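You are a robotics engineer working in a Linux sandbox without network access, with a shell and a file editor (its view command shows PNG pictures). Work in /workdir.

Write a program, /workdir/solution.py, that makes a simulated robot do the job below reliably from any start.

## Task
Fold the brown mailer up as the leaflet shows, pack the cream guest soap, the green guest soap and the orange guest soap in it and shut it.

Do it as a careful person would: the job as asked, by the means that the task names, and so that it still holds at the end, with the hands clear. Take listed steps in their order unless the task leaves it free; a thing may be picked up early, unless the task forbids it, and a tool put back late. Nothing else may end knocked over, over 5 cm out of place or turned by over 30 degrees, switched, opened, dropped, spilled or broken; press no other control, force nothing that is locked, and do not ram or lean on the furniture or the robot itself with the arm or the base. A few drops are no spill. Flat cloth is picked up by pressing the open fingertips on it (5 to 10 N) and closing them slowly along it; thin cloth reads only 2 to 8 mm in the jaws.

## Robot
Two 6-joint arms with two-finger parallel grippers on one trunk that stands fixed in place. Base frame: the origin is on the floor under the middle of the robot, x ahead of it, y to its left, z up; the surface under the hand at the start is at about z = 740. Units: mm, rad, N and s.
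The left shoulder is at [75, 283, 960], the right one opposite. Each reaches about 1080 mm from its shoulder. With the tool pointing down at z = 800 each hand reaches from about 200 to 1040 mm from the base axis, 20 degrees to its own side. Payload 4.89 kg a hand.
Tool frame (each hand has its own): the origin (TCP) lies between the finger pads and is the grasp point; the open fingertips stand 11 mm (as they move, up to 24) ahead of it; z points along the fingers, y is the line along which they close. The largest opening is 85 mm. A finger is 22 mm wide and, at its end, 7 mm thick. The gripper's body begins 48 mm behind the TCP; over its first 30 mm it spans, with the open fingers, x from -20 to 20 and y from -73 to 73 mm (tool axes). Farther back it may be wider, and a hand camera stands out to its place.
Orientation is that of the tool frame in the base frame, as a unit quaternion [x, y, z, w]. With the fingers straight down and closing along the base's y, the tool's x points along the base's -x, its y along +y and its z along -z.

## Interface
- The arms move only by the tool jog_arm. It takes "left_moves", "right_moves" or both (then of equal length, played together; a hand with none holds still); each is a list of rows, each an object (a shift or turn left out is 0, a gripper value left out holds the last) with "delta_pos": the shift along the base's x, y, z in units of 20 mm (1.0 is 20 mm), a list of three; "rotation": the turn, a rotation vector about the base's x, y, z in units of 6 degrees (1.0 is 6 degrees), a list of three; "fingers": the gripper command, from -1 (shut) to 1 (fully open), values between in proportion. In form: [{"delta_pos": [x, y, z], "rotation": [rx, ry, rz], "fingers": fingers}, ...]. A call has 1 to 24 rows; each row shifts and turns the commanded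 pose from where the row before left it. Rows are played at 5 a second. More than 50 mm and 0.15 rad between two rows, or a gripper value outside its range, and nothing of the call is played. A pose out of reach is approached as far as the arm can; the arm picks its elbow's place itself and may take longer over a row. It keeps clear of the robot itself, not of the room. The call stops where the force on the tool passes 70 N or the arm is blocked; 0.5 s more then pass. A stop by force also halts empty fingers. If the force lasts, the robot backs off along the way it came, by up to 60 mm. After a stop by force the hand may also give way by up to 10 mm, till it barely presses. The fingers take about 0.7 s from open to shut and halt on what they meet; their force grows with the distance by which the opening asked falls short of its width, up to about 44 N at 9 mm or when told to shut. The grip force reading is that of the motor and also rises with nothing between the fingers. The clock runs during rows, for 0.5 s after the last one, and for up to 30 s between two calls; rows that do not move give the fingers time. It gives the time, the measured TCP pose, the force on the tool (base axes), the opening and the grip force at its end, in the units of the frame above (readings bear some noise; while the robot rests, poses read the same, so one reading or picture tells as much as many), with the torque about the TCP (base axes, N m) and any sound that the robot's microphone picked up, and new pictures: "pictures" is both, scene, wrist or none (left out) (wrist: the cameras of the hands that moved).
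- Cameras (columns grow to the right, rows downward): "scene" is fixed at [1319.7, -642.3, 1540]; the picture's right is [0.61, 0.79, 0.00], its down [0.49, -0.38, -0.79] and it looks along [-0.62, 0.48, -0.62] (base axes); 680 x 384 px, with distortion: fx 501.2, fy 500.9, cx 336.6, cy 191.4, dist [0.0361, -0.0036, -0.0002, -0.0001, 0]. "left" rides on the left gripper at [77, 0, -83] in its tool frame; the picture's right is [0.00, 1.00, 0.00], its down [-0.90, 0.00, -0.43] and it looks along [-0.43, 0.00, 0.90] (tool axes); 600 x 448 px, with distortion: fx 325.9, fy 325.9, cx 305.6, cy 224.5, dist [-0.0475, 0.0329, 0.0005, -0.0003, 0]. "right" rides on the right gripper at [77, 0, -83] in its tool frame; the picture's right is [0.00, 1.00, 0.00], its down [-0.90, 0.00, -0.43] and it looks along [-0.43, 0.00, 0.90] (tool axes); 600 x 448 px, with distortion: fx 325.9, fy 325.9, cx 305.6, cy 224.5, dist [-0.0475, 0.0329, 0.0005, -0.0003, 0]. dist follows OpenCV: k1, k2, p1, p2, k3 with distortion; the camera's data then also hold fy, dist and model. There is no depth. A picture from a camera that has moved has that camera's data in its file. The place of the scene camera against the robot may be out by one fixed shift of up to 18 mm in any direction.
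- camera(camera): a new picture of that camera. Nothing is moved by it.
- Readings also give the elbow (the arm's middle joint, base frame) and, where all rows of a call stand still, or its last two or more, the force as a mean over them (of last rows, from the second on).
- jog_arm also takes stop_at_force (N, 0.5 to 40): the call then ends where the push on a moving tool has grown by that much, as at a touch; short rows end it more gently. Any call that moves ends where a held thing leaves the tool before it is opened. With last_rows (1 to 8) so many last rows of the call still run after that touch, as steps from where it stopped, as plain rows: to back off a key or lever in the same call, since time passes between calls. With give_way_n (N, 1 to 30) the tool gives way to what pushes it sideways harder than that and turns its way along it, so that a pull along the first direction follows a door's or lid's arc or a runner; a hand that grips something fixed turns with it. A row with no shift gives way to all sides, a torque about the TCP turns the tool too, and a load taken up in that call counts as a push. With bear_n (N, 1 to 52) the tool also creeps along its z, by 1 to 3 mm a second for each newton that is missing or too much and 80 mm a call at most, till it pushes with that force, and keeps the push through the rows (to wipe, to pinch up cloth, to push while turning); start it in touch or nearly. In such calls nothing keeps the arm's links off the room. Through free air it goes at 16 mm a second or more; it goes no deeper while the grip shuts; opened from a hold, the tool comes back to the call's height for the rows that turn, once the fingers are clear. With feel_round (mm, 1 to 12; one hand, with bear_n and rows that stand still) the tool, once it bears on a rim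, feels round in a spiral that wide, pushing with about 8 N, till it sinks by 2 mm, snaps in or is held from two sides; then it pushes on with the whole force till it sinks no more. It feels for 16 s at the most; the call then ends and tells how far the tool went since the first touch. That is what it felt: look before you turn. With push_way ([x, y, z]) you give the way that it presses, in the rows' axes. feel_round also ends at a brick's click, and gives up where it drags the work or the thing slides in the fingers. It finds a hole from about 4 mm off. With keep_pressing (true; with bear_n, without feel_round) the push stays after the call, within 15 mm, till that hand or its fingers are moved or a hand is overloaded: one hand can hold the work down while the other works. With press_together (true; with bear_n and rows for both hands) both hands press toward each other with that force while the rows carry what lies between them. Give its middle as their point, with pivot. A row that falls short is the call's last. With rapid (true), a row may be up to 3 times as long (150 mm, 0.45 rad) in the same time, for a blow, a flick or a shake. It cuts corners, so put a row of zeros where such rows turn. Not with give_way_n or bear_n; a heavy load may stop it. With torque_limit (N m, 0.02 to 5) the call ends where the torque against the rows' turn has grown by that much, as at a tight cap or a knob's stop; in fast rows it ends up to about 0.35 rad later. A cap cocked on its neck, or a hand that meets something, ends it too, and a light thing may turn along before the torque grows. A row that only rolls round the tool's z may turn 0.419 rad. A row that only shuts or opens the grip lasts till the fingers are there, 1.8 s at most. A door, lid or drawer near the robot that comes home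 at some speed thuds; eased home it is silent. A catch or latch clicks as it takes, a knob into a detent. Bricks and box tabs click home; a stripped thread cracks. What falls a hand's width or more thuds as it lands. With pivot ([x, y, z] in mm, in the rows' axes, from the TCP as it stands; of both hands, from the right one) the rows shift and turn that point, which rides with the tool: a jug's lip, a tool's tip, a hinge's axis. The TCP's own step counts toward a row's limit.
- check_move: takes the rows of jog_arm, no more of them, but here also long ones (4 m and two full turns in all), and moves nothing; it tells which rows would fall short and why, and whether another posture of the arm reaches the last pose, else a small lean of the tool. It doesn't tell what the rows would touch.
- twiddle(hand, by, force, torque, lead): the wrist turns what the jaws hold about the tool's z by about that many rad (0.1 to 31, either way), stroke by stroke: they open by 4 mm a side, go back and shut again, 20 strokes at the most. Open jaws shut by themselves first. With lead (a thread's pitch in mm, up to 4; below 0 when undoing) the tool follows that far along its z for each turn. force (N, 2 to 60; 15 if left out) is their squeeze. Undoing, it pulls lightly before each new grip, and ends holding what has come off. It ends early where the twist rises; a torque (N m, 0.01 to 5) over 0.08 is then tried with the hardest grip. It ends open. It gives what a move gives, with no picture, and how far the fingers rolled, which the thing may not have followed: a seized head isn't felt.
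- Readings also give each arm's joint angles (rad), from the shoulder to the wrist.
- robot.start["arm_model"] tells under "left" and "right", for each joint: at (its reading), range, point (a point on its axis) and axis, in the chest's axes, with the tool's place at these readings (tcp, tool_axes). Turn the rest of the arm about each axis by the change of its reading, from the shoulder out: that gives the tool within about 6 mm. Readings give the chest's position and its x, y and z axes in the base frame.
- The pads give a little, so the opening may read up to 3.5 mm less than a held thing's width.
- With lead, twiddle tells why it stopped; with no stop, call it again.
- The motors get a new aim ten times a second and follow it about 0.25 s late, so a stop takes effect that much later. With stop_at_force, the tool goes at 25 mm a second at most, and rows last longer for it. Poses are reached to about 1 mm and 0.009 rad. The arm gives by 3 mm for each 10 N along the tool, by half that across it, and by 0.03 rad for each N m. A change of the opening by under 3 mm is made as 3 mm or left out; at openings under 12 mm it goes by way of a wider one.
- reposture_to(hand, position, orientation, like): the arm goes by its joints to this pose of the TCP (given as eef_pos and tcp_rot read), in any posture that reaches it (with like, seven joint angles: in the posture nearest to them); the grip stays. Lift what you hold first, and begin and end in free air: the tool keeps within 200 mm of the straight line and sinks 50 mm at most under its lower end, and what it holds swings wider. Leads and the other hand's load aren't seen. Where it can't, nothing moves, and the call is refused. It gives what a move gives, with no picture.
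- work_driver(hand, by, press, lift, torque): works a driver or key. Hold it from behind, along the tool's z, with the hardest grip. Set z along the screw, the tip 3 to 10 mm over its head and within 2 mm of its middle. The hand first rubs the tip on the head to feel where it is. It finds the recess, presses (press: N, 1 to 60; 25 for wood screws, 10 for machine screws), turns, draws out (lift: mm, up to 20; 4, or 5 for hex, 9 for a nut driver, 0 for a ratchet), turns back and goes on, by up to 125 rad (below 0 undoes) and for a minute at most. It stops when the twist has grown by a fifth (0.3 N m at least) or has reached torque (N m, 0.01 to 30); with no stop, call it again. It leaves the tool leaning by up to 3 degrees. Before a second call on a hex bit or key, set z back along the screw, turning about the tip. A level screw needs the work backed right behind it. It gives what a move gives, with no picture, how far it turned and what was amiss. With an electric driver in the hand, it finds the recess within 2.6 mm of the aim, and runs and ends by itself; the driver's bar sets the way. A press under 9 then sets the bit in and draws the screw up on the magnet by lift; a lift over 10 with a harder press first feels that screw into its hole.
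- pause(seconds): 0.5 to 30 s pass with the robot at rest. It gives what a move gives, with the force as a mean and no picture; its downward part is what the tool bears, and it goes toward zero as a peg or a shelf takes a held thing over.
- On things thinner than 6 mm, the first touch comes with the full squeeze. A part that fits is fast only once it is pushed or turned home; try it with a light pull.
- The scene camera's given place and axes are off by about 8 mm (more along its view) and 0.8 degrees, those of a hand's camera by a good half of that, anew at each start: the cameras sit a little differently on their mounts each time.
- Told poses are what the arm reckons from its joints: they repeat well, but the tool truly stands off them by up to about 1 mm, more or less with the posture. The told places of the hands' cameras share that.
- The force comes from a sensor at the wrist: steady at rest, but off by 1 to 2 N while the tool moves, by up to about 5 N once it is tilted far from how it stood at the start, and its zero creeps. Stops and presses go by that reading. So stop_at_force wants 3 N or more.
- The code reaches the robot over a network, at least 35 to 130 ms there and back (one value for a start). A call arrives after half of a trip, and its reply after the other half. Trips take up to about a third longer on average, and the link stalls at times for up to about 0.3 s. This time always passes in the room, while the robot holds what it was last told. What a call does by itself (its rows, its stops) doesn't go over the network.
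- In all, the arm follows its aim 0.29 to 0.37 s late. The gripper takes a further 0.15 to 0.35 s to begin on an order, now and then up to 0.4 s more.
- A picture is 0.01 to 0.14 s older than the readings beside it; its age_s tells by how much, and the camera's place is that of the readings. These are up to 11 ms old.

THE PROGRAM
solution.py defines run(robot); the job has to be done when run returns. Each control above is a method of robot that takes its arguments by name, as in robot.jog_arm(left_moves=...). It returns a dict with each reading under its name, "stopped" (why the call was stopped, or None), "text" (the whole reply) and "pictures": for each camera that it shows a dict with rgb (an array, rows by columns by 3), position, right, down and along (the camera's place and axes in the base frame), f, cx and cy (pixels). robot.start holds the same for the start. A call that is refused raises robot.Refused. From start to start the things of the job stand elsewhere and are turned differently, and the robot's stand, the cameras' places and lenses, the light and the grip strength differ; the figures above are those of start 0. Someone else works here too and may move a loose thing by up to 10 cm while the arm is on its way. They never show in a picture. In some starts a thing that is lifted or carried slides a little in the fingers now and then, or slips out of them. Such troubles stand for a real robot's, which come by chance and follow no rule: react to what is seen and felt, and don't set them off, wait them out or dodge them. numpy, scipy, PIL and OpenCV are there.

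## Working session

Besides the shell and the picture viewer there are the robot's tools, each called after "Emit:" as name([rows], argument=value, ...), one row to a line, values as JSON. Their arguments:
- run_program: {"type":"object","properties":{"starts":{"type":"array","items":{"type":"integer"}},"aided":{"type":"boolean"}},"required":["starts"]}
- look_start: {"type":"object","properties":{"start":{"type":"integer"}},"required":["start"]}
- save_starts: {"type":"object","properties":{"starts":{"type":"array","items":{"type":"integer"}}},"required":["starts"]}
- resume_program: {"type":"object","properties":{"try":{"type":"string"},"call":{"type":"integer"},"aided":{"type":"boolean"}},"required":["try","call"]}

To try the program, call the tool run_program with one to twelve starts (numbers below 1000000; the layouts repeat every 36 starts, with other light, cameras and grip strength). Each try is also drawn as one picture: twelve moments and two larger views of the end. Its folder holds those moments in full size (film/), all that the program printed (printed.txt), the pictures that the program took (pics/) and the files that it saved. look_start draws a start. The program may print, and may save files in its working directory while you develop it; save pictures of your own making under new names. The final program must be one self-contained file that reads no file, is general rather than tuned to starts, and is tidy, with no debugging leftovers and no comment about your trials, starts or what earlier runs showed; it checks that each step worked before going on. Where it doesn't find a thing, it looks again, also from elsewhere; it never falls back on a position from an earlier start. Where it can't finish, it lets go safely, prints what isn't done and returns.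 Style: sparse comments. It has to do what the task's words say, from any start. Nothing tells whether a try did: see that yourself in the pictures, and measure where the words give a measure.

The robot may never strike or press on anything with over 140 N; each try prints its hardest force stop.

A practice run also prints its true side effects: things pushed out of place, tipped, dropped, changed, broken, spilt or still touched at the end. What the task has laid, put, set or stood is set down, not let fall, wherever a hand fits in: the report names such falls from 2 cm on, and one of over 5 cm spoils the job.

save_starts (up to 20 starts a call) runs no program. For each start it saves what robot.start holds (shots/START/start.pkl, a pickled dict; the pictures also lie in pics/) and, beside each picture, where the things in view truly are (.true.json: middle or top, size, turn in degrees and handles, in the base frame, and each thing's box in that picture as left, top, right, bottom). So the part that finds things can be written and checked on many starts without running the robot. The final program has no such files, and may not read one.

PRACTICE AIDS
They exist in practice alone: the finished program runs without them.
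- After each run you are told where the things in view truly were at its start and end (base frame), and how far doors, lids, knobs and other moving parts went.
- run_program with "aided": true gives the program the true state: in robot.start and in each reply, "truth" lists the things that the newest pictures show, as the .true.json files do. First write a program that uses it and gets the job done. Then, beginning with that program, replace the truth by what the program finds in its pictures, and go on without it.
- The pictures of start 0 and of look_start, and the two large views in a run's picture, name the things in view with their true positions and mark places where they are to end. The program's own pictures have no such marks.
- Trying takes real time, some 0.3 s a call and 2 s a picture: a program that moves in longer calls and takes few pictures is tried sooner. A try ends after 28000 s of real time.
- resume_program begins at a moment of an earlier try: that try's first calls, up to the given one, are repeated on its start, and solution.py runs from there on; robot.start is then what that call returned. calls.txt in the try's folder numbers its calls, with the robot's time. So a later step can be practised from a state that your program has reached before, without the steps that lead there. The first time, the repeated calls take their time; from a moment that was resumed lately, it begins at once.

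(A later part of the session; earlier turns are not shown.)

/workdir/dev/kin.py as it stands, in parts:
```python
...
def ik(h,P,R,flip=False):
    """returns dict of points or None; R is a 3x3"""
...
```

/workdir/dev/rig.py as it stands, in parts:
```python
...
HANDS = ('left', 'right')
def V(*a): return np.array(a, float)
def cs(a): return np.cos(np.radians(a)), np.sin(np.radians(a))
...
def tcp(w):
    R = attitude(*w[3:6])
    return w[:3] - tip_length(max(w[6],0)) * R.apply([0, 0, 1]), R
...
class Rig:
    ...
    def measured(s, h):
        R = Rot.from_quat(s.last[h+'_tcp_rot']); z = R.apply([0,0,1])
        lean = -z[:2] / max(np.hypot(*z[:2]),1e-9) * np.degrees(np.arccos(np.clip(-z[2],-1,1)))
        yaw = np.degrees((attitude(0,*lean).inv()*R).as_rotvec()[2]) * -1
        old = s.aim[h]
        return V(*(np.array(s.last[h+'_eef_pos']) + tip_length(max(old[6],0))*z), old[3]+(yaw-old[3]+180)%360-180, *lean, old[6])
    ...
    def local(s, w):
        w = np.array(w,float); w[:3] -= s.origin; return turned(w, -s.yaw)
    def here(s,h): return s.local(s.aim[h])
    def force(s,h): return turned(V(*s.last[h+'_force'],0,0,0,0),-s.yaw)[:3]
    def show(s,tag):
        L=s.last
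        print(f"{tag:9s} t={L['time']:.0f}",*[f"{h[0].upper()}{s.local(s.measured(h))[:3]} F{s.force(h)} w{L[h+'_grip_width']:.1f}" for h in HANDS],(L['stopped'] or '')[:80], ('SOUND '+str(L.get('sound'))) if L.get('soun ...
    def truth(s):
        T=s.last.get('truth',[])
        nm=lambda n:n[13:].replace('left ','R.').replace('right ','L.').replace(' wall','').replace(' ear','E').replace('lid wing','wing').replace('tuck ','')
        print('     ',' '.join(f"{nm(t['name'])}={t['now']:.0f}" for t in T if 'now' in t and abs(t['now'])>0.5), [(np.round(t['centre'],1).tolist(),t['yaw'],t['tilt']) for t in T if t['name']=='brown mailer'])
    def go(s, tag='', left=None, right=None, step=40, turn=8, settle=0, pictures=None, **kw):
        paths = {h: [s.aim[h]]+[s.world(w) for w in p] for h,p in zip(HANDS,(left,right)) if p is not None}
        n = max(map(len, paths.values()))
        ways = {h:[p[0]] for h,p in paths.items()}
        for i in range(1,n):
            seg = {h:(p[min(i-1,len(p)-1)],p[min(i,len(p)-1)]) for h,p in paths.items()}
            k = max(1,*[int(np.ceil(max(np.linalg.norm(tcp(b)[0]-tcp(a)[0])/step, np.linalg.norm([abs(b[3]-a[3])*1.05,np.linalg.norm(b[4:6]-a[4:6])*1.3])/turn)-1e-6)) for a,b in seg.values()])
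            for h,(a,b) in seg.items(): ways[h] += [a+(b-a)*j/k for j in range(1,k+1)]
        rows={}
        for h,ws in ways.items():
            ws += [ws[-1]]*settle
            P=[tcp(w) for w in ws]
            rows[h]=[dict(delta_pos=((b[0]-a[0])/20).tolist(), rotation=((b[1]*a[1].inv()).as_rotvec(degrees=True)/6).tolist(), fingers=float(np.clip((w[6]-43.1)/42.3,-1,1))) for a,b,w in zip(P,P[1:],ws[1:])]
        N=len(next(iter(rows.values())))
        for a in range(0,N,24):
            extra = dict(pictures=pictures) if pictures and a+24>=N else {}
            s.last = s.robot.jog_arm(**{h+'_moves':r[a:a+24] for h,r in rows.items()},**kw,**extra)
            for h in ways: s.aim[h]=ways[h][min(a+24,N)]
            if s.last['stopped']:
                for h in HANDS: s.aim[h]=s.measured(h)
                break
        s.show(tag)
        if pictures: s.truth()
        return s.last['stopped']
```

```bash
cd /workdir
cat > dev/work.py <<'EOF'
from rig import *
def mirror(ws, side): return [V(w[0],side*w[1],w[2],side*w[3],w[4],side*w[5],w[6]) for w in ws]
def hand(side): return 'left' if side>0 else 'right'
def do(b,tag,side,ws,**kw): return b.go(tag,**{hand(side):mirror(ws,side)},**kw)
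def up(w,z): w=V(*w); w[2]=z; return w
def locate(b):
    for t in b.last.get('truth',[]):
        if t['name']=='brown mailer':
            b.origin=V(*t['centre'][:2],740); b.yaw=t['yaw']-90
def hold(b,h,w,push=(0,0),force=38,via=()):
    b.go('over',**{h:[*via,up(w,130),up(w,12)]})
    zero=b.force(h)
    b.go('press',**{h:[up(w,-5)]},step=9,settle=1)
    err=V(-push[0],-push[1],force)-(b.force(h)-zero)
    w=b.here(h); w[:3]-=err/V(3.5,3.5,2.2)
    b.go('press',**{h:[w]},settle=1)
def polar(hinge,r,a):
    c,s=cs(a); return hinge+r*c, r*s
def edge(d,z,lean,az,yaw,off=0):
    """the x face's tip corner at distance d along azimuth az, leaning outward"""
    c,s=cs(lean); ca,sa=cs(az); d+=11*c
    return V(d*ca-off*sa,d*sa+off*ca,z-11*s,yaw,lean*ca,lean*sa,0)
def back_wall(b):
    X=lambda d,z,be=0:edge(d,z,be,180,0)
    A=lambda a,r,be=0:X(*polar(56.5,r,a),be)
    hold(b,'right',(25,-25,0,90,15,-20,0),(-5,0))
    b.go('down',left=[X(275,120),X(275,8)])
    b.go('in',left=[X(275,-1),X(261.5,-1)],step=6,settle=1)
    b.go('lift',left=[A(a,205-a*.05) for a in (2,5,10,15,20,25,29,32)],step=15)
    b.go('in',left=[A(20,206),A(10,206),X(275,20),X(275,-1),X(261.5,-1)],step=15,settle=1,pictures='wrist')
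    b.go('l2',left=[A(4,204.5,5),A(8,203,20),A(11,200,45),A(15,185,55),A(22,172,60),A(32,170,60)],step=15,pictures='wrist')
    b.go('l2',left=[A(42,130,60),A(55,80,55),A(70,48,45)],step=25,pictures='wrist')
    b.go('l2',left=[A(90,46,35),A(112,46,25)],step=10,settle=2,pictures='wrist')
    b.go('off',left=[A(90,46,35),A(70,48,45),A(48,70,58),X(160,75,60),X(260,100,45),X(260,260,0)],pictures='both')
    locate(b)
def front_wall(b):
    X=lambda d,z,be=0:edge(d,z,be,0,0,-20)
    b.go('swap',right=[up(b.here('right'),130),X(135,150)])
    hold(b,'left',(-18,10,0,-45,-10,22,0),(9,0),45,via=[(-120,60,260,-45,-10,22,0)])
    b.go('down',right=[X(118,60),X(118,8)])
    b.go('in',right=[X(118,-1),X(102.5,-1)],step=6,settle=1)
    b.go('lift',right=[X(*polar(56.5,46.5-a*.03,a)) for a in (5,10,15,20,25,30,34)],step=15,pictures='wrist')
    b.go('in',right=[X(118,30),X(118,-1),X(104,-1)],step=10,settle=1,pictures='wrist')
    def A(a):
        c,s=cs(a); h=min(53*s-8,44)
        return X(56.5+50*c+1.5*s if a<=90 else 56.5+1.5/s+(h-1.5)*c/s,max(h,1))
    b.go('l2',right=[A(a) for a in (12,20,30,45,60,75,90,105,114)],step=12,settle=2,pictures='wrist')
    b.go('off',right=[A(a) for a in (90,70,45)]+[X(110,30),X(110,90)],pictures='both')
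    locate(b)
def ears(b,side):
    path=[(98,136,22),(85,136,22),(70,134,24),(56,128,27),(44,118,30),(36,106,32),(34,97,32)]
    for sx,yaw,ly in ((1,0,15),(-1,-90,20)):
        ws=[V(sx*x,y,z,yaw,0,ly,0) for x,y,z in path]
        first=ws[0]+V(sx*12,4,0,0,0,0,0)
        do(b,'ear',side,[up(first,110),first],pictures='wrist')
        for w in ws[1::2]+ws[-1:]: do(b,'ear',side,[w],step=10,pictures='wrist')
        do(b,'ear',side,[ws[-2],ws[-3],ws[-4]+V(0,10,0,0,0,0,0),up(ws[-4],110)+V(0,10,0,0,0,0,0)],pictures='wrist')
EOF
cat > solution.py <<'EOF'
import sys; sys.path.insert(0,'/workdir/dev')
from work import *
def run(robot):
    b=Rig(robot); locate(b)
    back_wall(b); front_wall(b)
EOF
```

```text
(no output)
```

Emit:
run_program(starts=[1], aided=true)

```text
start 1: the program ran to its end; ended at 57 s after 21 calls; force stops 1, the hardest at 70 N; side effects: parcel is still touched; picture: runs/017_start1/film.png
truly, at the start (base frame, mm): brown mailer middle [740.0, -60.0, 741.0], turned 90.0 degrees; cream guest soap middle [869.0, 247.0, 755.0], turned 45.0 degrees; brown mailer inside top [736.0, -60.0, 743.0], turned 90.0 degrees; green guest soap middle [819.0, 301.0, 755.0], turned 40.0 degrees; orange guest soap middle [769.0, 355.0, 755.0], turned 44.0 degrees; brown mailer left back ear middle [658.0, -180.0, 741.0], turned to 0.0 degrees (shut 90.0, open 0.0); brown mailer left lid wing middle [574.0, -166.0, 741.0], turned to 0.0 degrees (shut 90.0, open 0.0); brown mailer back wall middle [657.0, -60.0, 741.0], turned to -0.0 degrees (shut 90.0, open 0.0); brown mailer lid middle [576.0, -60.0, 741.0], turned to -0.0 degrees (shut 90.0, open 0.0); brown mailer left outer wall middle [740.0, -185.0, 741.0], turned to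 -0.0 degrees (shut 90.0, open 0.0); brown mailer left wall top middle [740.0, -215.0, 741.0], turned to 0.0 degrees (shut 90.0, open 0.0); brown mailer left inner wall middle [740.0, -244.0, 741.0], turned to 0.0 degrees (shut 90.0, open 0.0); brown mailer tuck flap middle [498.0, -60.0, 741.0], turned to -0.0 degrees (shut 90.0, open 0.0); brown mailer left front ear middle [822.0, -180.0, 741.0], turned to -0.0 degrees (shut 90.0, open 0.0); brown mailer right lid wing middle [574.0, 46.0, 741.0], turned to 0.0 degrees (shut 90.0, open 0.0); brown mailer front wall middle [823.0, -60.0, 741.0], turned to 0.0 degrees (shut 90.0, open 0.0)
truly, at the end (base frame, mm): brown mailer middle [753.0, -61.0, 741.0], turned 86.0 degrees; cream guest soap middle [869.0, 247.0, 755.0], turned 45.0 degrees; brown mailer inside top [749.0, -61.0, 743.0], turned 86.0 degrees; green guest soap middle [819.0, 301.0, 755.0], turned 40.0 degrees; orange guest soap middle [769.0, 355.0, 755.0], turned 44.0 degrees; brown mailer back wall middle [670.0, -55.0, 743.0], turned to 2.7 degrees (shut 90.0, open 0.0); brown mailer front wall middle [824.0, -66.0, 763.0], turned to 56.7 degrees (shut 90.0, open 0.0); brown mailer lid middle [625.0, -52.0, 796.0], turned to 67.3 degrees (shut 90.0, open 0.0); brown mailer right outer wall middle [762.0, 64.0, 742.0], turned to 0.3 degrees (shut 90.0, open 0.0); brown mailer right back ear middle [681.0, 64.0, 743.0], turned to -0.0 degrees (shut 90.0, open 0.0); brown mailer right front ear middle [832.0, 53.0, 763.0], turned to 0.5 degrees (shut 90.0, open 0.0); brown mailer right wall top middle [765.0, 94.0, 742.0], turned to -0.1 degrees (shut 90.0, open 0.0); brown mailer right lid wing middle [633.0, 54.0, 797.0], turned to -0.5 degrees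 (shut 90.0, open 0.0); brown mailer left front ear middle [815.0, -185.0, 763.0], turned to 0.3 degrees (shut 90.0, open 0.0); brown mailer left outer wall middle [744.0, -186.0, 742.0], turned to 0.5 degrees (shut 90.0, open 0.0); brown mailer left back ear middle [663.0, -174.0, 743.0], turned to 0.0 degrees (shut 90.0, open 0.0)
truly, parts that move: brown mailer left back ear turns from 90 (shut) to 0 (open) degrees: 0 at the start, 0 to 0 on the way, 0 at the end; brown mailer left lid wing turns from 90 (shut) to 0 (open) degrees: 0 at the start, -0.5 to 0 on the way, -0.5 at the end; brown mailer back wall turns from 90 (shut) to 0 (open) degrees: -0 at the start, -0 to 15.1 on the way, 2.7 at the end; brown mailer lid turns from 90 (shut) to 0 (open) degrees: -0 at the start, -0 to 130.3 on the way, 67.3 at the end; brown mailer left outer wall turns from 90 (shut) to 0 (open) degrees: -0 at the start, -0 to 0.5 on the way, 0.5 at the end; brown mailer left wall top turns from 90 (shut) to 0 (open) degrees: 0 at the start, -0.1 to 0 on the way, -0.1 at the end; brown mailer left inner wall turns from 90 (shut) to 0 (open) degrees: 0 at the start, 0 to 0 on the way, -0 at the end; brown mailer tuck flap turns from 90 (shut) to 0 (open) degrees: -0 at the start, -13 to 5.7 on the way, -13 at the end
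4 -1.9 34.9] w0.0  
in        t=13 L[-277.6   -0.2   -0.2] F[-13.8   1.2   3.7] w0.0 R[ 25.  -25.    6.4] F[ 0.6 -1.8 33.7] w0.0  
lift      t=16 L[-242.1    0.4  108.2] F[-3.6  1.1  0.6] w0.0 R[ 25.5 -25.    6.4] F[ 0.9 -1.6 34.3] w0.0  
in        t=19 L[-275.2    0.    -0.5] F[-8.8  1.9  2.3] w0.0 R[ 25.5 -25.    6.4] F[ 1.5 -1.8 33.9] w0.0  
      flap=1 lid=8 [([741.0, -60.0, 741.0], 90.0, 0)]
l2        t=23 L[-207.1   -0.3   80.5] F[-2.6  1.4 -1.3] w0.0 R[ 25.5 -25.    6.4] F[ 0.6 -2.1 34.2] w0.0  
      flap=2 lid=24 back=15 [([741.0, -60.0, 741.0], 90.0, 0)]
l2        t=25 L[-82.   -0.3  38.8] F[-2.3  0.2  2.3] w0.0 R[ 25.6 -25.    6.4] F[ 0.9 -2.1 34.6] w0.0  
      lid=127 back=5 flap=1 [([741.0, -60.0, 741.0], 90.0, 0)]
l2        t=26 L[-66.5  -0.9  43.3] F[-0.4  0.7  1.6] w0.0 R[ 28.6 -26.4   7.5] F[-0.2 -1.6  3.7] w0.0 stopped in row 5 (right hand): the force on the tool passed its limit at 70 N (t 
      lid=130 back=3 front=1 flap=-13 [([753.0, -61.0, 741.0], 86.0, 0)]
off       t=31 L[-272.    -0.1  259.7] F[-0.3  0.4 -0.3] w0.0 R[ 28.7 -26.3   7.3] F[ 0.8 -2.   4.6] w0.0  
      front=1 back=3 lid=68 [([753.0, -61.0, 741.0], 86.0, 0)]
swap      t=35 L[-284.   -19.1  259.2] F[ 0.  -0.3 -0.1] w0.0 R[145.3 -19.5 147.9] F[ 0.1 -0.1 -0.2] w0.0  
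over      t=40 L[-18.    9.2  11.1] F[ 0.2  0.8 -0.2] w0.0 R[145.3 -19.6 148.3] F[ 0.3 -0.1 -0.2] w0.0  
press     t=41 L[-18.8   9.3   6.3] F[-5.6  2.  22.4] w0.0 R[144.8 -19.7 148.9] F[ 0.2 -0.1  0. ] w0.0  
press     t=42 L[-18.8   9.4   6.2] F[-12.3   1.5  42. ] w0.0 R[144.2 -19.9 149.6] F[-0.1 -0.1 -0.2] w0.0  
down      t=44 L[-18.5   9.3   6.2] F[-12.1   2.3  41.8] w0.0 R[128.  -19.8   7. ] F[ 0.4 -0.1 -0.2] w0.0  
in        t=46 L[-18.5   9.3   6.2] F[-12.7   2.   42.4] w0.0 R[120.5 -20.3   0.7] F[21.7  2.1  1.2] w0.0  
lift      t=48 L[-18.8   9.3   6.2] F[-13.2   1.5  42.4] w0.0 R[111.4 -20.9  29.5] F[18.7  0.8  5.3] w0.0  
      front=34 back=3 lid=67 [([753.0, -61.0, 741.0], 86.0, 0)]
in        t=51 L[-18.6   9.2   6.2] F[-12.8   1.8  42.5] w0.0 R[119.  -20.    0.5] F[15.2  2.   2.9] w0.0  
      front=12 back=3 lid=67 [([753.0, -61.0, 741.0], 86.0, 0)]
l2        t=55 L[-18.5   9.2   6.2] F[-11.8   1.7  41.8] w0.0 R[ 52.8 -20.   40.1] F[ 3.8 -0.7  2. ] w0.0  
      front=113 back=3 lid=67 [([753.0, -61.0, 741.0], 86.0, 0)]
off       t=57 L[-18.4   9.2   6.2] F[-11.3   1.5  41.4] w0.0 R[120.5 -20.4  88.3] F[-0.1 -0.1 -0.6] w0.0  
      back=3 front=57 lid=67 [([753.0, -61.0, 741.0], 86.0, 0)]
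```

```bash
cd /workdir && python3 - <<'EOF'
s=open('dev/work.py').read()
a=s.index("    b.go('in',left=[A(20,206)"); e=s.index("    locate(b)\ndef front_wall")
s=s[:a]+'''    def J(d,z,be,w):
        c,s=cs(be); return V(-d+w/2*c,0,z+w/2*s,-90,-be,0,w)
    B=lambda a,r,be,w:J(*polar(56.5,r,a),be,w)
    b.go('in',left=[A(20,206),A(10,206),X(280,40),J(285,20,45,30),J(278,3.6,45,30)],step=25)
    b.go('in',left=[J(256,3.6,45,30)],step=10,settle=1,pictures='wrist')
    b.go('l2',left=[B(5,194,48,30),B(12,188,56,30),B(20,184,60,30)],step=15,pictures='wrist')
    b.go('pinch',left=[B(20,184,60,w) for w in (22,14,6)]+[B(20.4,184,60,0)],settle=3,pictures='wrist')
    for a in (32,50,75,95,108,113):
        b.go('arc',left=[B(t,188,90-t,0) for t in (a-10,a-5,a) if t>=30 and (t>108 or a<113)],step=25,pictures='wrist')
    b.go('arc',left=[B(t,188,90-t,0) for t in (100,90,80,70,60,55)],step=40,pictures='wrist')
    w=b.here('left'); w[6]=40
    b.go('open',left=[w],settle=3)
    w=B(55,250,35,0); w[6]=40
    b.go('off',left=[w,X(260,260,0)],pictures='both')
'''+s[e:]
s=s.replace("(2,5,10,15,20,25,29,32)","(2,5,10,15,20,25,29,33)")
open('dev/work.py','w').write(s)
EOF
cat > solution.py <<'EOF'
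import sys; sys.path.insert(0,'/workdir/dev')
from work import *
def run(robot):
    b=Rig(robot); locate(b)
    back_wall(b)
EOF
```

```text
(no output)
```

Emit:
run_program(starts=[1], aided=true)

```text
start 1: the program ran to its end; ended at 43 s after 19 calls; force stops 0; side effects: parcel is still touched; picture: runs/018_start1/film.png
truly, at the start (base frame, mm): brown mailer middle [740.0, -60.0, 741.0], turned 90.0 degrees; cream guest soap middle [869.0, 247.0, 755.0], turned 45.0 degrees; brown mailer inside top [736.0, -60.0, 743.0], turned 90.0 degrees; green guest soap middle [819.0, 301.0, 755.0], turned 40.0 degrees; orange guest soap middle [769.0, 355.0, 755.0], turned 44.0 degrees; brown mailer left back ear middle [658.0, -180.0, 741.0], turned to 0.0 degrees (shut 90.0, open 0.0); brown mailer left lid wing middle [574.0, -166.0, 741.0], turned to 0.0 degrees (shut 90.0, open 0.0); brown mailer back wall middle [657.0, -60.0, 741.0], turned to -0.0 degrees (shut 90.0, open 0.0); brown mailer lid middle [576.0, -60.0, 741.0], turned to -0.0 degrees (shut 90.0, open 0.0); brown mailer left outer wall middle [740.0, -185.0, 741.0], turned to -0.0 degrees (shut 90.0, open 0.0); brown mailer left wall top middle [740.0, -215.0, 741.0], turned to 0.0 degrees (shut 90.0, open 0.0); brown mailer left inner wall middle [740.0, -244.0, 741.0], turned to 0.0 degrees (shut 90.0, open 0.0); brown mailer tuck flap middle [498.0, -60.0, 741.0], turned to -0.0 degrees (shut 90.0, open 0.0); brown mailer left front ear middle [822.0, -180.0, 741.0], turned to -0.0 degrees (shut 90.0, open 0.0); brown mailer right lid wing middle [574.0, 46.0, 741.0], turned to 0.0 degrees (shut 90.0, open 0.0); brown mailer front wall middle [823.0, -60.0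, 741.0], turned to 0.0 degrees (shut 90.0, open 0.0)
truly, at the end (base frame, mm): brown mailer middle [740.0, -60.0, 741.0], turned 90.0 degrees; cream guest soap middle [869.0, 247.0, 755.0], turned 45.0 degrees; brown mailer inside top [736.0, -60.0, 743.0], turned 90.0 degrees; green guest soap middle [819.0, 301.0, 755.0], turned 40.0 degrees; orange guest soap middle [769.0, 355.0, 755.0], turned 44.0 degrees; brown mailer front wall middle [823.0, -61.0, 742.0], turned to 0.9 degrees (shut 90.0, open 0.0); brown mailer left outer wall middle [740.0, -185.0, 742.0], turned to 1.0 degrees (shut 90.0, open 0.0); brown mailer left front ear middle [822.0, -180.0, 742.0], turned to 0.2 degrees (shut 90.0, open 0.0); brown mailer back wall middle [665.0, -60.0, 760.0], turned to 45.0 degrees (shut 90.0, open 0.0); brown mailer left wall top middle [740.0, -215.0, 742.0], turned to -0.0 degrees (shut 90.0, open 0.0); brown mailer left back ear middle [666.0, -180.0, 759.0], turned to -0.0 degrees (shut 90.0, open 0.0); brown mailer left inner wall middle [740.0, -245.0, 743.0], turned to -0.0 degrees (shut 90.0, open 0.0); brown mailer right front ear middle [822.0, 59.0, 742.0], turned to 0.1 degrees (shut 90.0, open 0.0); brown mailer right outer wall middle [740.0, 65.0, 742.0], turned to 0.9 degrees (shut 90.0, open 0.0); brown mailer lid middle [614.0, -60.0, 824.0], turned to 9.4 degrees (shut 90.0, open 0.0); brown mailer left lid wing middle [613.0, -167.0, 825.0], turned to 0.0 degrees (shut 90.0, open 0.0)
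truly, parts that move: brown mailer left back ear turns from 90 (shut) to 0 (open) degrees: 0 at the start, 0 to 0 on the way, -0 at the end; brown mailer left lid wing turns from 90 (shut) to 0 (open) degrees: 0 at the start, 0 to 0 on the way, 0 at the end; brown mailer back wall turns from 90 (shut) to 0 (open) degrees: -0 at the start, -0 to 96.9 on the way, 45 at the end; brown mailer lid turns from 90 (shut) to 0 (open) degrees: -0 at the start, -0 to 26.6 on the way, 9.4 at the end; brown mailer left outer wall turns from 90 (shut) to 0 (open) degrees: -0 at the start, -0 to 2.1 on the way, 1 at the end; brown mailer left wall top turns from 90 (shut) to 0 (open) degrees: 0 at the start, 0 to 0 on the way, -0 at the end; brown mailer left inner wall turns from 90 (shut) to 0 (open) degrees: 0 at the start, 0 to 0 on the way, -0 at the end; brown mailer tuck flap turns from 90 (shut) to 0 (open) degrees: -0 at the start, -3.5 to 5.7 on the way, -0.4 at the end
   t=11 L[-286.7   -0.7    8.2] F[-0.3  0.3 -0.1] w0.0 R[ 25.  -25.    6.4] F[-0.4 -1.9 34.9] w0.0  
in        t=13 L[-277.6   -0.2   -0.2] F[-13.8   1.2   3.7] w0.0 R[ 25.  -25.    6.4] F[ 0.6 -1.8 33.7] w0.0  
lift      t=16 L[-240.1    0.3  111.2] F[-4.4 -0.2  1.4] w0.0 R[ 25.5 -25.    6.4] F[ 1.  -1.6 34.2] w0.0  
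in        t=21 L[-268.     0.1   14.4] F[-0.7  0.6 -0.4] w30.0 R[ 25.5 -25.    6.4] F[ 1.1 -1.8 34.6] w0.0  
in        t=23 L[-246.    -0.7   14.3] F[-0.5  1.8 -1. ] w30.0 R[ 25.4 -25.    6.4] F[ 0.7 -1.8 34.8] w0.0  
      flap=1 lid=8 [([740.0, -60.0, 741.0], 90.0, 0)]
l2        t=24 L[-222.8   -0.2   76.6] F[-1.5  1.7 -2.1] w30.0 R[ 25.4 -25.    6.4] F[ 0.6 -2.  34.4] w0.0  
      flap=1 lid=17 back=8 [([740.0, -60.0, 741.0], 90.0, 0)]
pinch     t=26 L[-228.8   -0.2   64.5] F[ 0.8  0.8 -0.3] w2.9 R[ 25.4 -25.    6.4] F[ 0.7 -1.6 34.7] w0.0  
      flap=5 lid=17 back=8 [([740.0, -60.0, 741.0], 90.0, 0)]
arc       t=28 L[-214.3   -0.5   96.4] F[ 7.2  0.7 -8.3] w2.9 R[ 25.4 -25.    6.5] F[ 0.2 -1.9 35.2] w0.0  
      flap=-3 lid=16 back=20 [([740.0, -60.0, 742.0], 90.0, 0)]
arc       t=29 L[-177.3   -0.5  140.8] F[ 3.4 -1.3 -8.5] w2.9 R[ 25.3 -25.    6.6] F[-0.8 -2.5 35.5] w0.0  
      flap=-3 lid=16 back=37 [([740.0, -60.0, 742.0], 90.0, 0)]
arc       t=31 L[-106.2   -0.4  181.3] F[ 0.1 -1.4 -8.3] w2.9 R[ 25.4 -25.    7. ] F[-0.6 -1.9 36.7] w0.0  
      flap=-3 front=1 lid=15 back=63 [([740.0, -60.0, 743.0], 90.0, 1)]
arc       t=32 L[-41.3  -0.5 187.7] F[-3.1  0.  -8.6] w2.9 R[ 25.3 -25.    6.9] F[-1.2 -1.6 36.7] w0.0  
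      flap=-4 front=2 back=84 lid=14 [([740.0, -60.0, 742.0], 90.0, 1)]
arc       t=34 L[ -7.8  -0.2 180.8] F[-4.5 -1.5 -7.8] w2.9 R[ 25.4 -25.    6.6] F[-0.5 -1.8 35. ] w0.0  
      flap=-3 front=1 back=96 R.outer=1 lid=12 [([740.0, -60.0, 742.0], 90.0, 0)]
arc       t=35 L[ -7.9  -0.3 179.9] F[-3.7 -0.8 -6.3] w2.9 R[ 25.4 -25.    6.4] F[ 0.4 -1.9 34.7] w0.0  
      flap=-3 front=1 back=97 R.outer=1 lid=12 [([740.0, -60.0, 742.0], 90.0, 0)]
arc       t=38 L[-184.9    1.9  160.8] F[ 13.6  -2.  -16.2] w3.1 R[ 25.9 -24.7  10.9] F[-2.  -1.2 45. ] w0.0  
      flap=-1 front=9 R.outer=2 lid=3 back=37 [([741.0, -60.0, 750.0], 90.0, 9)]
open      t=39 L[-188.7    0.5  164.4] F[-0.2  1.  -0.4] w40.1 R[ 25.2 -25.4   6.6] F[-0.6 -3.4 34.5] w0.0  
off       t=43 L[-297.3    3.5  268.2] F[-0.2 -0.9  0.1] w0.0 R[ 25.3 -25.4   6.6] F[-0.3 -3.4 34.5] w0.0  
      front=1 R.outer=1 back=45 L.outer=1 lid=9 [([740.0, -60.0, 741.0], 90.0, 0)]
```

```bash
cd /workdir && python3 - <<'EOF'
import json,glob,numpy as np
T=json.load(open('shots/1/pics/000_scene.true.json'))
print(type(T), T[0] if isinstance(T,list) else T.keys())
for s in range(36):
    D={}
    for f in glob.glob(f'shots/{s}/pics/*.true.json'):
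        T=json.load(open(f)); T=T if isinstance(T,list) else T['things']
        for t in T: D[t['name']]=t
    m=np.array(D['brown mailer']['centre'][:2]); t=D['guest soap tray']; c=np.array(t['centre'][:2])-m
    a=np.radians(t['yaw']); sz=t['size']
    u=np.array([np.cos(a),np.sin(a)]);v=np.array([-u[1],u[0]])
    P=np.array([c+i*sz[0]/2*u+j*sz[1]/2*v for i in(-1,1) for j in (-1,1)])
    print(s,m,round(D['brown mailer']['yaw']),'tray',c,round(t['yaw']),'x',P[:,0].min().round(),P[:,0].max().round(),'ymin',P[:,1].min().round(), [k for k in D if 'mailer' not in k and 'soap' not in k])
EOF
```

```text
<class 'dict'> dict_keys(['time_s', 'things'])
0 [790. -60.] 90 tray [-139.  339.] 98 x -261.0 -17.0 ymin 264.0 []Traceback (most recent call last):
  File "<stdin>", line 9, in <module>
KeyError: 'guest soap tray'
```

```bash
cd /workdir && python3 - <<'EOF'
import json,glob,numpy as np,pickle
L={}
for s in range(36):
    D={}
    for f in glob.glob(f'shots/{s}/pics/*.true.json'):
        for t in json.load(open(f))['things']: D[t['name']]=t
    m=np.array(D['brown mailer']['centre'][:2]); g=D['green guest soap']
    so=[D[k] for k in D if k.endswith('guest soap')]
    tr=[D[k] for k in D if 'tray' in k]
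    if tr: t=tr[0]; c=np.array(t['centre'][:2]); yaw=t['yaw']; a=np.radians(yaw)
    else: c=np.mean([x['centre'][:2] for x in so],0); d=np.array(so[0]['centre'][:2])-so[1]['centre'][:2]; a=np.arctan2(d[1],d[0])+np.pi/2; yaw=np.degrees(a)
    u=np.array([np.cos(a),np.sin(a)]);v=np.array([-u[1],u[0]])
    P=np.array([c-m+i*60*u+j*115*v for i in(-1,1) for j in (-1,1)])
    L[s]=dict(m=m,tray=c,a=a)
    print(s,m,'tray',(c-m).round(),round(yaw)%180,'x',P[:,0].min().round(),P[:,0].max().round(),'ymin',P[:,1].min().round(),[t['name'] for t in tr if t['name']!='guest soap tray'])
pickle.dump(L,open('dev/layouts.pkl','wb'))
EOF
```

```text
0 [790. -60.] tray [-139.  339.] 98 x -261.0 -17.0 ymin 264.0 []
1 [740. -60.] tray [ 79. 361.] 43 x -43.0 201.0 ymin 236.0 []
2 [ 890. -160.] tray [-72. 390.] 152 x -179.0 35.0 ymin 260.0 []
3 [790. -60.] tray [ 15. 355.] 120 x -115.0 145.0 ymin 246.0 []
4 [ 840. -260.] tray [ 16. 367.] 144 x -100.0 132.0 ymin 239.0 []
5 [740. -60.] tray [-55. 377.] 177 x -121.0 11.0 ymin 259.0 []
6 [ 790. -210.] tray [ 77. 394.] 37 x -40.0 194.0 ymin 266.0 []
7 [ 790. -110.] tray [-115.  387.] 137 x -237.0 7.0 ymin 262.0 []
8 [ 890. -210.] tray [ 25. 395.] 178 x -38.0 88.0 ymin 278.0 []
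9 [ 740. -110.] tray [ 74. 371.] 20 x -22.0 170.0 ymin 242.0 []
10 [ 740. -110.] tray [-109.  402.] 147 x -222.0 4.0 ymin 273.0 []
11 [ 790. -160.] tray [ 34. 334.] 102 x -92.0 159.0 ymin 251.0 []
12 [ 840. -260.] tray [-36. 366.] 91 x -152.0 80.0 ymin 304.0 []
13 [ 740. -110.] tray [ 22. 401.] 46 x -102.0 146.0 ymin 278.0 []
14 [ 790. -210.] tray [-132.  345.] 151 x -240.0 -24.0 ymin 215.0 []
15 [ 840. -110.] tray [ 89. 365.] 84 x -32.0 210.0 ymin 293.0 []
16 [ 790. -210.] tray [-12. 314.] 69 x -141.0 116.0 ymin 217.0 []
17 [ 790. -210.] tray [-117.  375.] 140 x -237.0 3.0 ymin 248.0 []
18 [ 790. -210.] tray [-25. 374.] 101 x -149.0 99.0 ymin 293.0 []
19 [ 840. -110.] tray [ 57. 390.] 163 x -34.0 148.0 ymin 262.0 []
20 [ 890. -210.] tray [-109.  383.] 116 x -239.0 21.0 ymin 279.0 []
21 [ 790. -110.] tray [-103.  405.] 160 x -199.0 -7.0 ymin 276.0 []
22 [740. -60.] tray [ -3. 379.] 157 x -103.0 97.0 ymin 250.0 []
23 [ 840. -110.] tray [ 84. 335.] 48 x -42.0 210.0 ymin 213.0 []
24 [ 790. -110.] tray [  8. 399.] 155 x -95.0 111.0 ymin 269.0 []
25 [ 740. -110.] tray [-105.  382.] 139 x -226.0 16.0 ymin 256.0 []
26 [ 743. -217.] tray [-106.  378.] 107 x -234.0 22.0 ymin 287.0 []
27 [790. -60.] tray [-117.  361.] 173 x -191.0 -43.0 ymin 240.0 []
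28 [ 790. -260.] tray [ 29. 404.] 99 x -94.0 152.0 ymin 327.0 []
29 [790. -60.] tray [-60. 330.] 67 x -189.0 69.0 ymin 230.0 []
30 [ 890. -210.] tray [-21. 368.] 153 x -126.0 84.0 ymin 238.0 []
31 [ 840. -110.] tray [-112.  406.] 39 x -231.0 7.0 ymin 279.0 []
32 [ 840. -210.] tray [-75. 380.] 108 x -203.0 53.0 ymin 287.0 []
33 [ 892. -267.] tray [ -6. 404.] 75 x -133.0 121.0 ymin 316.0 []
34 [ 890. -110.] tray [ 26. 394.] 23 x -74.0 126.0 ymin 265.0 []
35 [790. -60.] tray [ 84. 304.] 60 x -46.0 214.0 ymin 194.0 []
```

View /workdir/runs/018_start1/film.png

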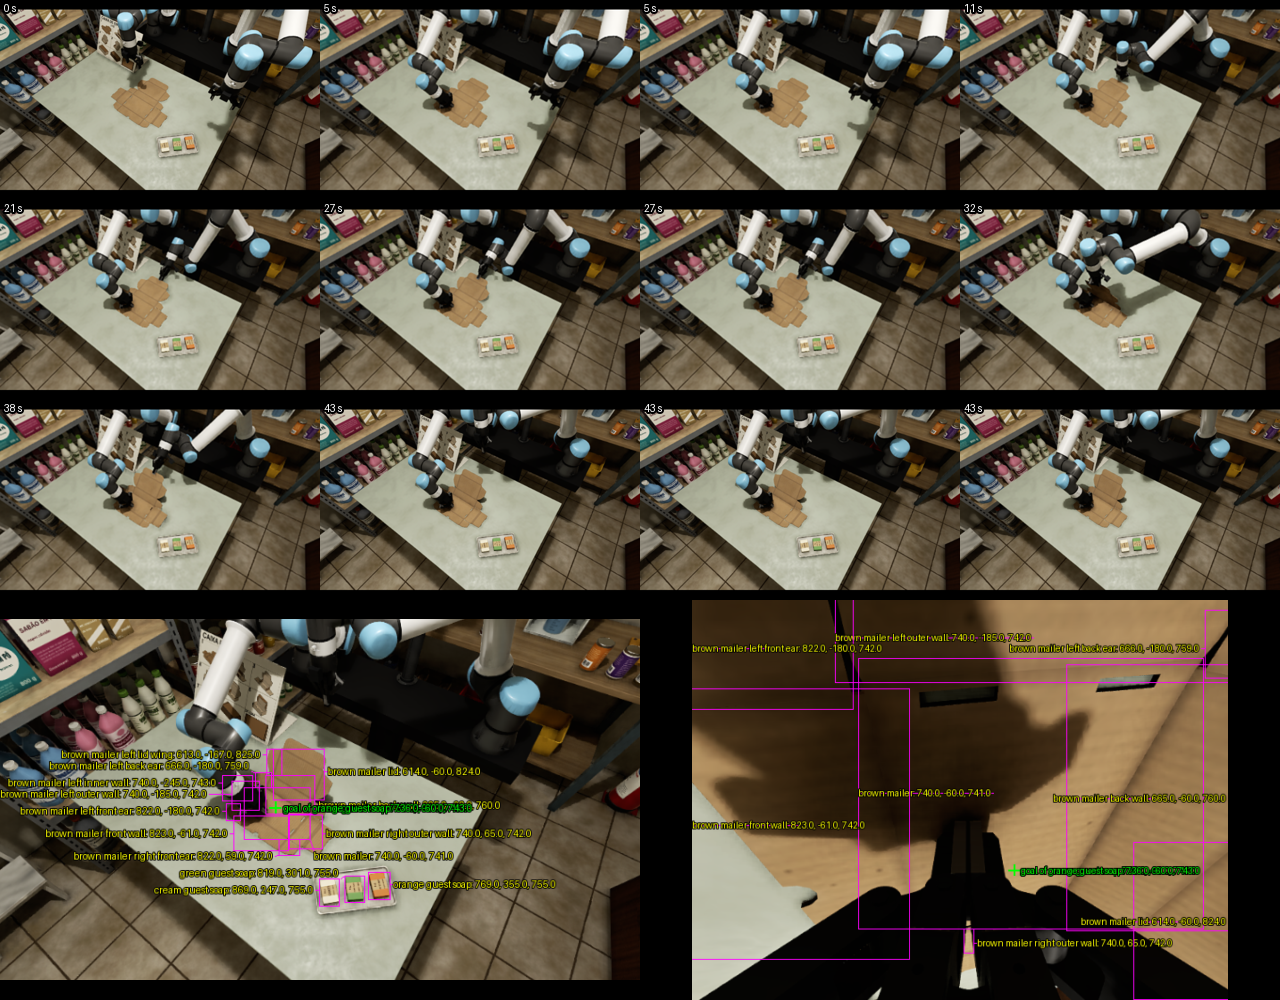

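```bash
cd /workdir
python3 - <<'EOF'
import sys; sys.path.insert(0,'/workdir/dev')
from rig import *
import kin
def D(h,w,o):
    w=V(*w); w[:3]+=o; P,R=tcp(w); A=kin.ik(h,P,R.as_matrix()); return round(A['D']),round(A['w1'][2]),round(A['sin5'],2)
o=V(892,-267,740)
for w in [(-10,75,0,-45,-15,15,0),(-10,75,0,-45,-22,20,0),(-10,75,0,-45,-25,25,0),(-10,75,0,-45,-10,35,0),(-25,80,0,-45,-10,35,0),(-25,80,0,-45,-15,38,0),(-10,75,100,-45,-25,25,0),(-25,80,100,-45,-15,38,0)]:
    print(w,D('left',w,o))
for o in (V(892,-267,740),V(740,-60,740)):
  for w in [(-276,50,0,0,0,0,0),(-260,0,14,-90,-45,0,30),(-229,0,64,-90,-60,0,0),(-150,0,163,-90,-30,0,0)]: print(w,D('right',w,o))
o=V(380,40,740)
for w in [(-229,0,64,-90,-60,0,0),(-216,0,100,-90,-58,0,0),(-190,0,133,-90,-45,0,0),(-150,0,163,-90,-30,0,0),(0,0,180,-90,20,0,0)]:
    ww=V(*w); ww[:3]+=o; P,R=tcp(ww); A=kin.ik('right',P,R.as_matrix()); print(w,D('right',w,o),A['w2'],A['w1'],A['el'])
EOF
```

```text
(-10, 75, 0, -45, -15, 15, 0) (826, 953, np.float64(0.99))
(-10, 75, 0, -45, -22, 20, 0) (797, 923, np.float64(0.99))
(-10, 75, 0, -45, -25, 25, 0) (782, 901, np.float64(0.98))
(-10, 75, 0, -45, -10, 35, 0) (805, 913, np.float64(0.88))
(-25, 80, 0, -45, -10, 35, 0) (789, 913, np.float64(0.88))
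(-25, 80, 0, -45, -15, 38, 0) (773, 890, np.float64(0.88))
(-10, 75, 100, -45, -25, 25, 0) (780, 1001, np.float64(0.98))
(-25, 80, 100, -45, -15, 38, 0) (770, 990, np.float64(0.88))
(-276, 50, 0, 0, 0, 0, 0) (479, 1006, np.float64(1.0))
(-260, 0, 14, -90, -45, 0, 30) (333, 871, np.float64(1.0))
(-229, 0, 64, -90, -60, 0, 0) (347, 850, np.float64(1.0))
(-150, 0, 163, -90, -30, 0, 0) (483, 1083, np.float64(1.0))
(-276, 50, 0, 0, 0, 0, 0) (462, 1006, np.float64(1.0))
(-260, 0, 14, -90, -45, 0, 30) (337, 880, np.float64(0.9))
(-229, 0, 64, -90, -60, 0, 0) (355, 857, np.float64(0.83))
(-150, 0, 163, -90, -30, 0, 0) (448, 1088, np.float64(0.97))
(-229, 0, 64, -90, -60, 0, 0) (362, 939, np.float64(0.5)) [-79.5  40.  937.1] [ 48.7 -58.5 939.1] [  50.2 -181.1 1311.4]
(-216, 0, 100, -90, -58, 0, 0) (357, 977, np.float64(0.53)) [-61.7  40.  981. ] [ 62.6 -63.3 976.7] [  58.3 -221.  1335.6]
(-190, 0, 133, -90, -45, 0, 0) (355, 1045, np.float64(0.72)) [   1.8   40.  1061.2] [ 110.6  -78.4 1044.7] [  73.4 -298.4 1367.1]
(-150, 0, 163, -90, -30, 0, 0) (376, 1113, np.float64(0.89)) [  96.9   40.  1133.5] [ 179.3  -97.5 1112.8] [  74.7 -363.5 1381. ]
(0, 0, 180, -90, 20, 0, 0) (560, 1198, np.float64(0.98)) [ 471.    40.  1170.1] [ 467.2 -119.1 1198.4] [ 176.4 -327.8 1358.3]
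```

View /workdir/shots/1/pics/000_scene.png

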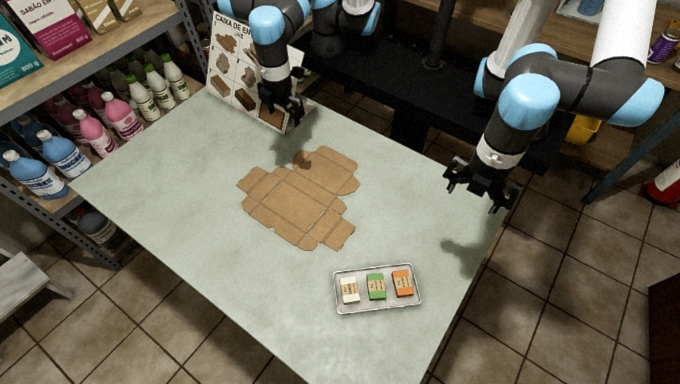

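```bash
cd /workdir && cat > dev/work.py <<'EOF'
from rig import *
def mirror(ws, side): return [V(w[0],side*w[1],w[2],side*w[3],w[4],side*w[5],w[6]) for w in ws]
def hand(side): return 'left' if side>0 else 'right'
def do(b,tag,side,ws,**kw): return b.go(tag,**{hand(side):mirror(ws,side)},**kw)
def up(w,z): w=V(*w); w[2]=z; return w
def opened(w,o): w=V(*w); w[6]=o; return w
def locate(b):
    for t in b.last.get('truth',[]):
        if t['name']=='brown mailer':
            b.origin=V(*t['centre'][:2],740); b.yaw=t['yaw']-90
def hold(b,h,w,push=(0,0),force=38,via=()):
    b.go('',**{h:[*via,up(w,14)]})
    zero=b.force(h)
    b.go('',**{h:[up(w,-5)]},step=10,settle=1)
    err=V(-push[0],-push[1],force)-(b.force(h)-zero)
    w=b.here(h); w[:3]-=err/V(3.5,3.5,2.2)
    b.go('press',**{h:[w]},settle=1)
def polar(hinge,r,a):
    c,s=cs(a); return hinge+r*c, r*s
def edge(d,z,lean,az,yaw,off=0):
    """the x face's tip corner at distance d along azimuth az, leaning outward"""
    c,s=cs(lean); ca,sa=cs(az); d+=11*c
    return V(d*ca-off*sa,d*sa+off*ca,z-11*s,yaw,lean*ca,lean*sa,0)
def short_panel(b,h,X,hinge,length,top):
    e=hinge+length
    b.go('',**{h:[X(e+10,70),X(e+10,8)]})
    b.go('in',**{h:[X(e+10,-1),X(e-5.5,-1)]},step=6,settle=1)
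    b.go('lift',**{h:[X(*polar(hinge,length-5-a*.03,a)) for a in (5,10,15,20,25,30,34)]},step=15)
    b.go('in',**{h:[X(e+10,30),X(e+10,-1),X(e-4,-1)]},step=10,settle=1)
    def A(a):
        c,s=cs(a); z=min((length+1.5)*s-8,length-8)
        return X(hinge+(length-1.5)*c+1.5*s if a<=90 else hinge+1.5/s+(z-1.5)*c/s,max(z,1))
    b.go('l2',**{h:[A(a) for a in (12,20,30,45,60,75,90,105,114) if a<=top]},step=12,settle=2,pictures='wrist')
    b.go('',**{h:[A(a) for a in (90,70,45)]+[X(e+2,30),X(e+2,80)]})
def flap(b):
    b.go('',left=[(-150,45,150,-45,0,30,0)],right=[(-285,10,150,0,0,0,0)])
    hold(b,'left',(-150,45,0,-45,0,30,0),(-9,0),45)
    short_panel(b,'right',lambda d,z:edge(d,z,0,180,0,-10),218.5,46.5,90)
def by_flap(a,f,r=164,y=-20):
    d,z=polar(56.5,r,a); c,s=cs(a+f)
    return V(-d-18.5*c,y,1.5+z+18.5*s,-90,a+f-90,0,0)
def drag(b,x,y):
    g=by_flap(0,90,162)
    b.go('',right=[up(g,80)+V(-12,0,0,0,0,0,60),g+V(-12,0,0,0,0,0,60)])
    b.go('pinch',right=[g+V(-6,0,0,0,0,0,40),g+V(0,0,0,0,0,0,20),g],settle=4,pictures='wrist')
    b.go('',left=[up(b.here('left'),150)])
    y0=b.origin[1]
    b.origin=V(x,y0+20,740); b.go('drag',right=[g],step=25)
    b.origin=V(x,y,740); b.yaw=0; b.go('drag',right=[g],step=25,pictures='both')
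def back_wall(b):
    H=(0,65,0,-45,25,20,0)
    hold(b,'left',H,(0,0),40,via=[up(H,150)])
    for ws in ([(0,70),(10,55),(20,40),(30,35)],[(45,30),(60,25),(75,20)],[(90,15),(100,15),(108,15)],[(114,15)]):
        b.go('arc',right=[by_flap(*w) for w in ws],step=25,pictures='wrist')
    b.go('arc',right=[by_flap(a,f,162) for a,f in [(100,20),(85,25),(70,30),(58,30)]],pictures='wrist')
    w=opened(b.here('right'),40)
    b.go('open',right=[w],settle=3)
    b.go('off',right=[up(w,220)],pictures='both')
    locate(b)
def front_wall(b):
    X=lambda d,z:edge(d,z,0,0,0,-20)
    H=(-18,15,0,-45,-10,22,0)
    b.go('',left=[up(b.here('left'),40),up(H,40)],right=[X(135,220)])
    hold(b,'left',H,(9,0),45)
    short_panel(b,'right',X,56.5,51.5,114)
    b.go('off',right=[X(110,110)],pictures='both')
    locate(b)
def ears(b,side):
    path=[(98,136,22),(85,136,22),(70,134,24),(56,128,27),(44,118,30),(36,106,32),(34,97,32)]
    for sx,yaw,ly in ((1,0,15),(-1,-90,20)):
        ws=[V(sx*x,y,z,yaw,0,ly,0) for x,y,z in path]
        first=ws[0]+V(sx*12,4,0,0,0,0,0)
        do(b,'ear',side,[up(first,110),first],pictures='wrist')
        for w in ws[1::2]+ws[-1:]: do(b,'ear',side,[w],step=10,pictures='wrist')
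        do(b,'ear',side,[ws[-2],ws[-3],ws[-4]+V(0,10,0,0,0,0,0),up(ws[-4],110)+V(0,10,0,0,0,0,0)],pictures='wrist')
EOF
python3 - <<'EOF'
s=open('/workdir/dev/rig.py').read()
s=s.replace("        s.show(tag)\n","        if tag or s.last['stopped']: s.show(tag)\n")
s=s.replace("""        print(f"{tag:9s} t={L['time']:.0f}",*[f"{h[0].upper()}{s.local(s.measured(h))[:3]} F{s.force(h)} w{L[h+'_grip_width']:.1f}" for h in HANDS],""","""        f=lambda v,n=1:','.join(f'{x:.{n}f}' for x in v)
        print(f"{tag} t={L['time']:.0f}",*[f"{h[0].upper()}({f(s.local(s.measured(h))[:3])}) F({f(s.force(h),0)}) w{L[h+'_grip_width']:.1f}" for h in HANDS],""")
s=s.replace("""[(np.round(t['centre'],1).tolist(),t['yaw'],t['tilt']) for t in T if t['name']=='brown mailer']""","""*[f"@{t['centre'][0]:.0f},{t['centre'][1]:.0f},{t['centre'][2]:.0f},{t['yaw']-90:.0f}" for t in T if t['name']=='brown mailer']""")
open('/workdir/dev/rig.py','w').write(s)
EOF
cat > solution.py <<'EOF'
import sys; sys.path.insert(0,'/workdir/dev')
from work import *
def run(robot):
    b=Rig(robot); locate(b)
    flap(b); drag(b,570,-60); back_wall(b); front_wall(b)
EOF
```

```text
(no output)
```

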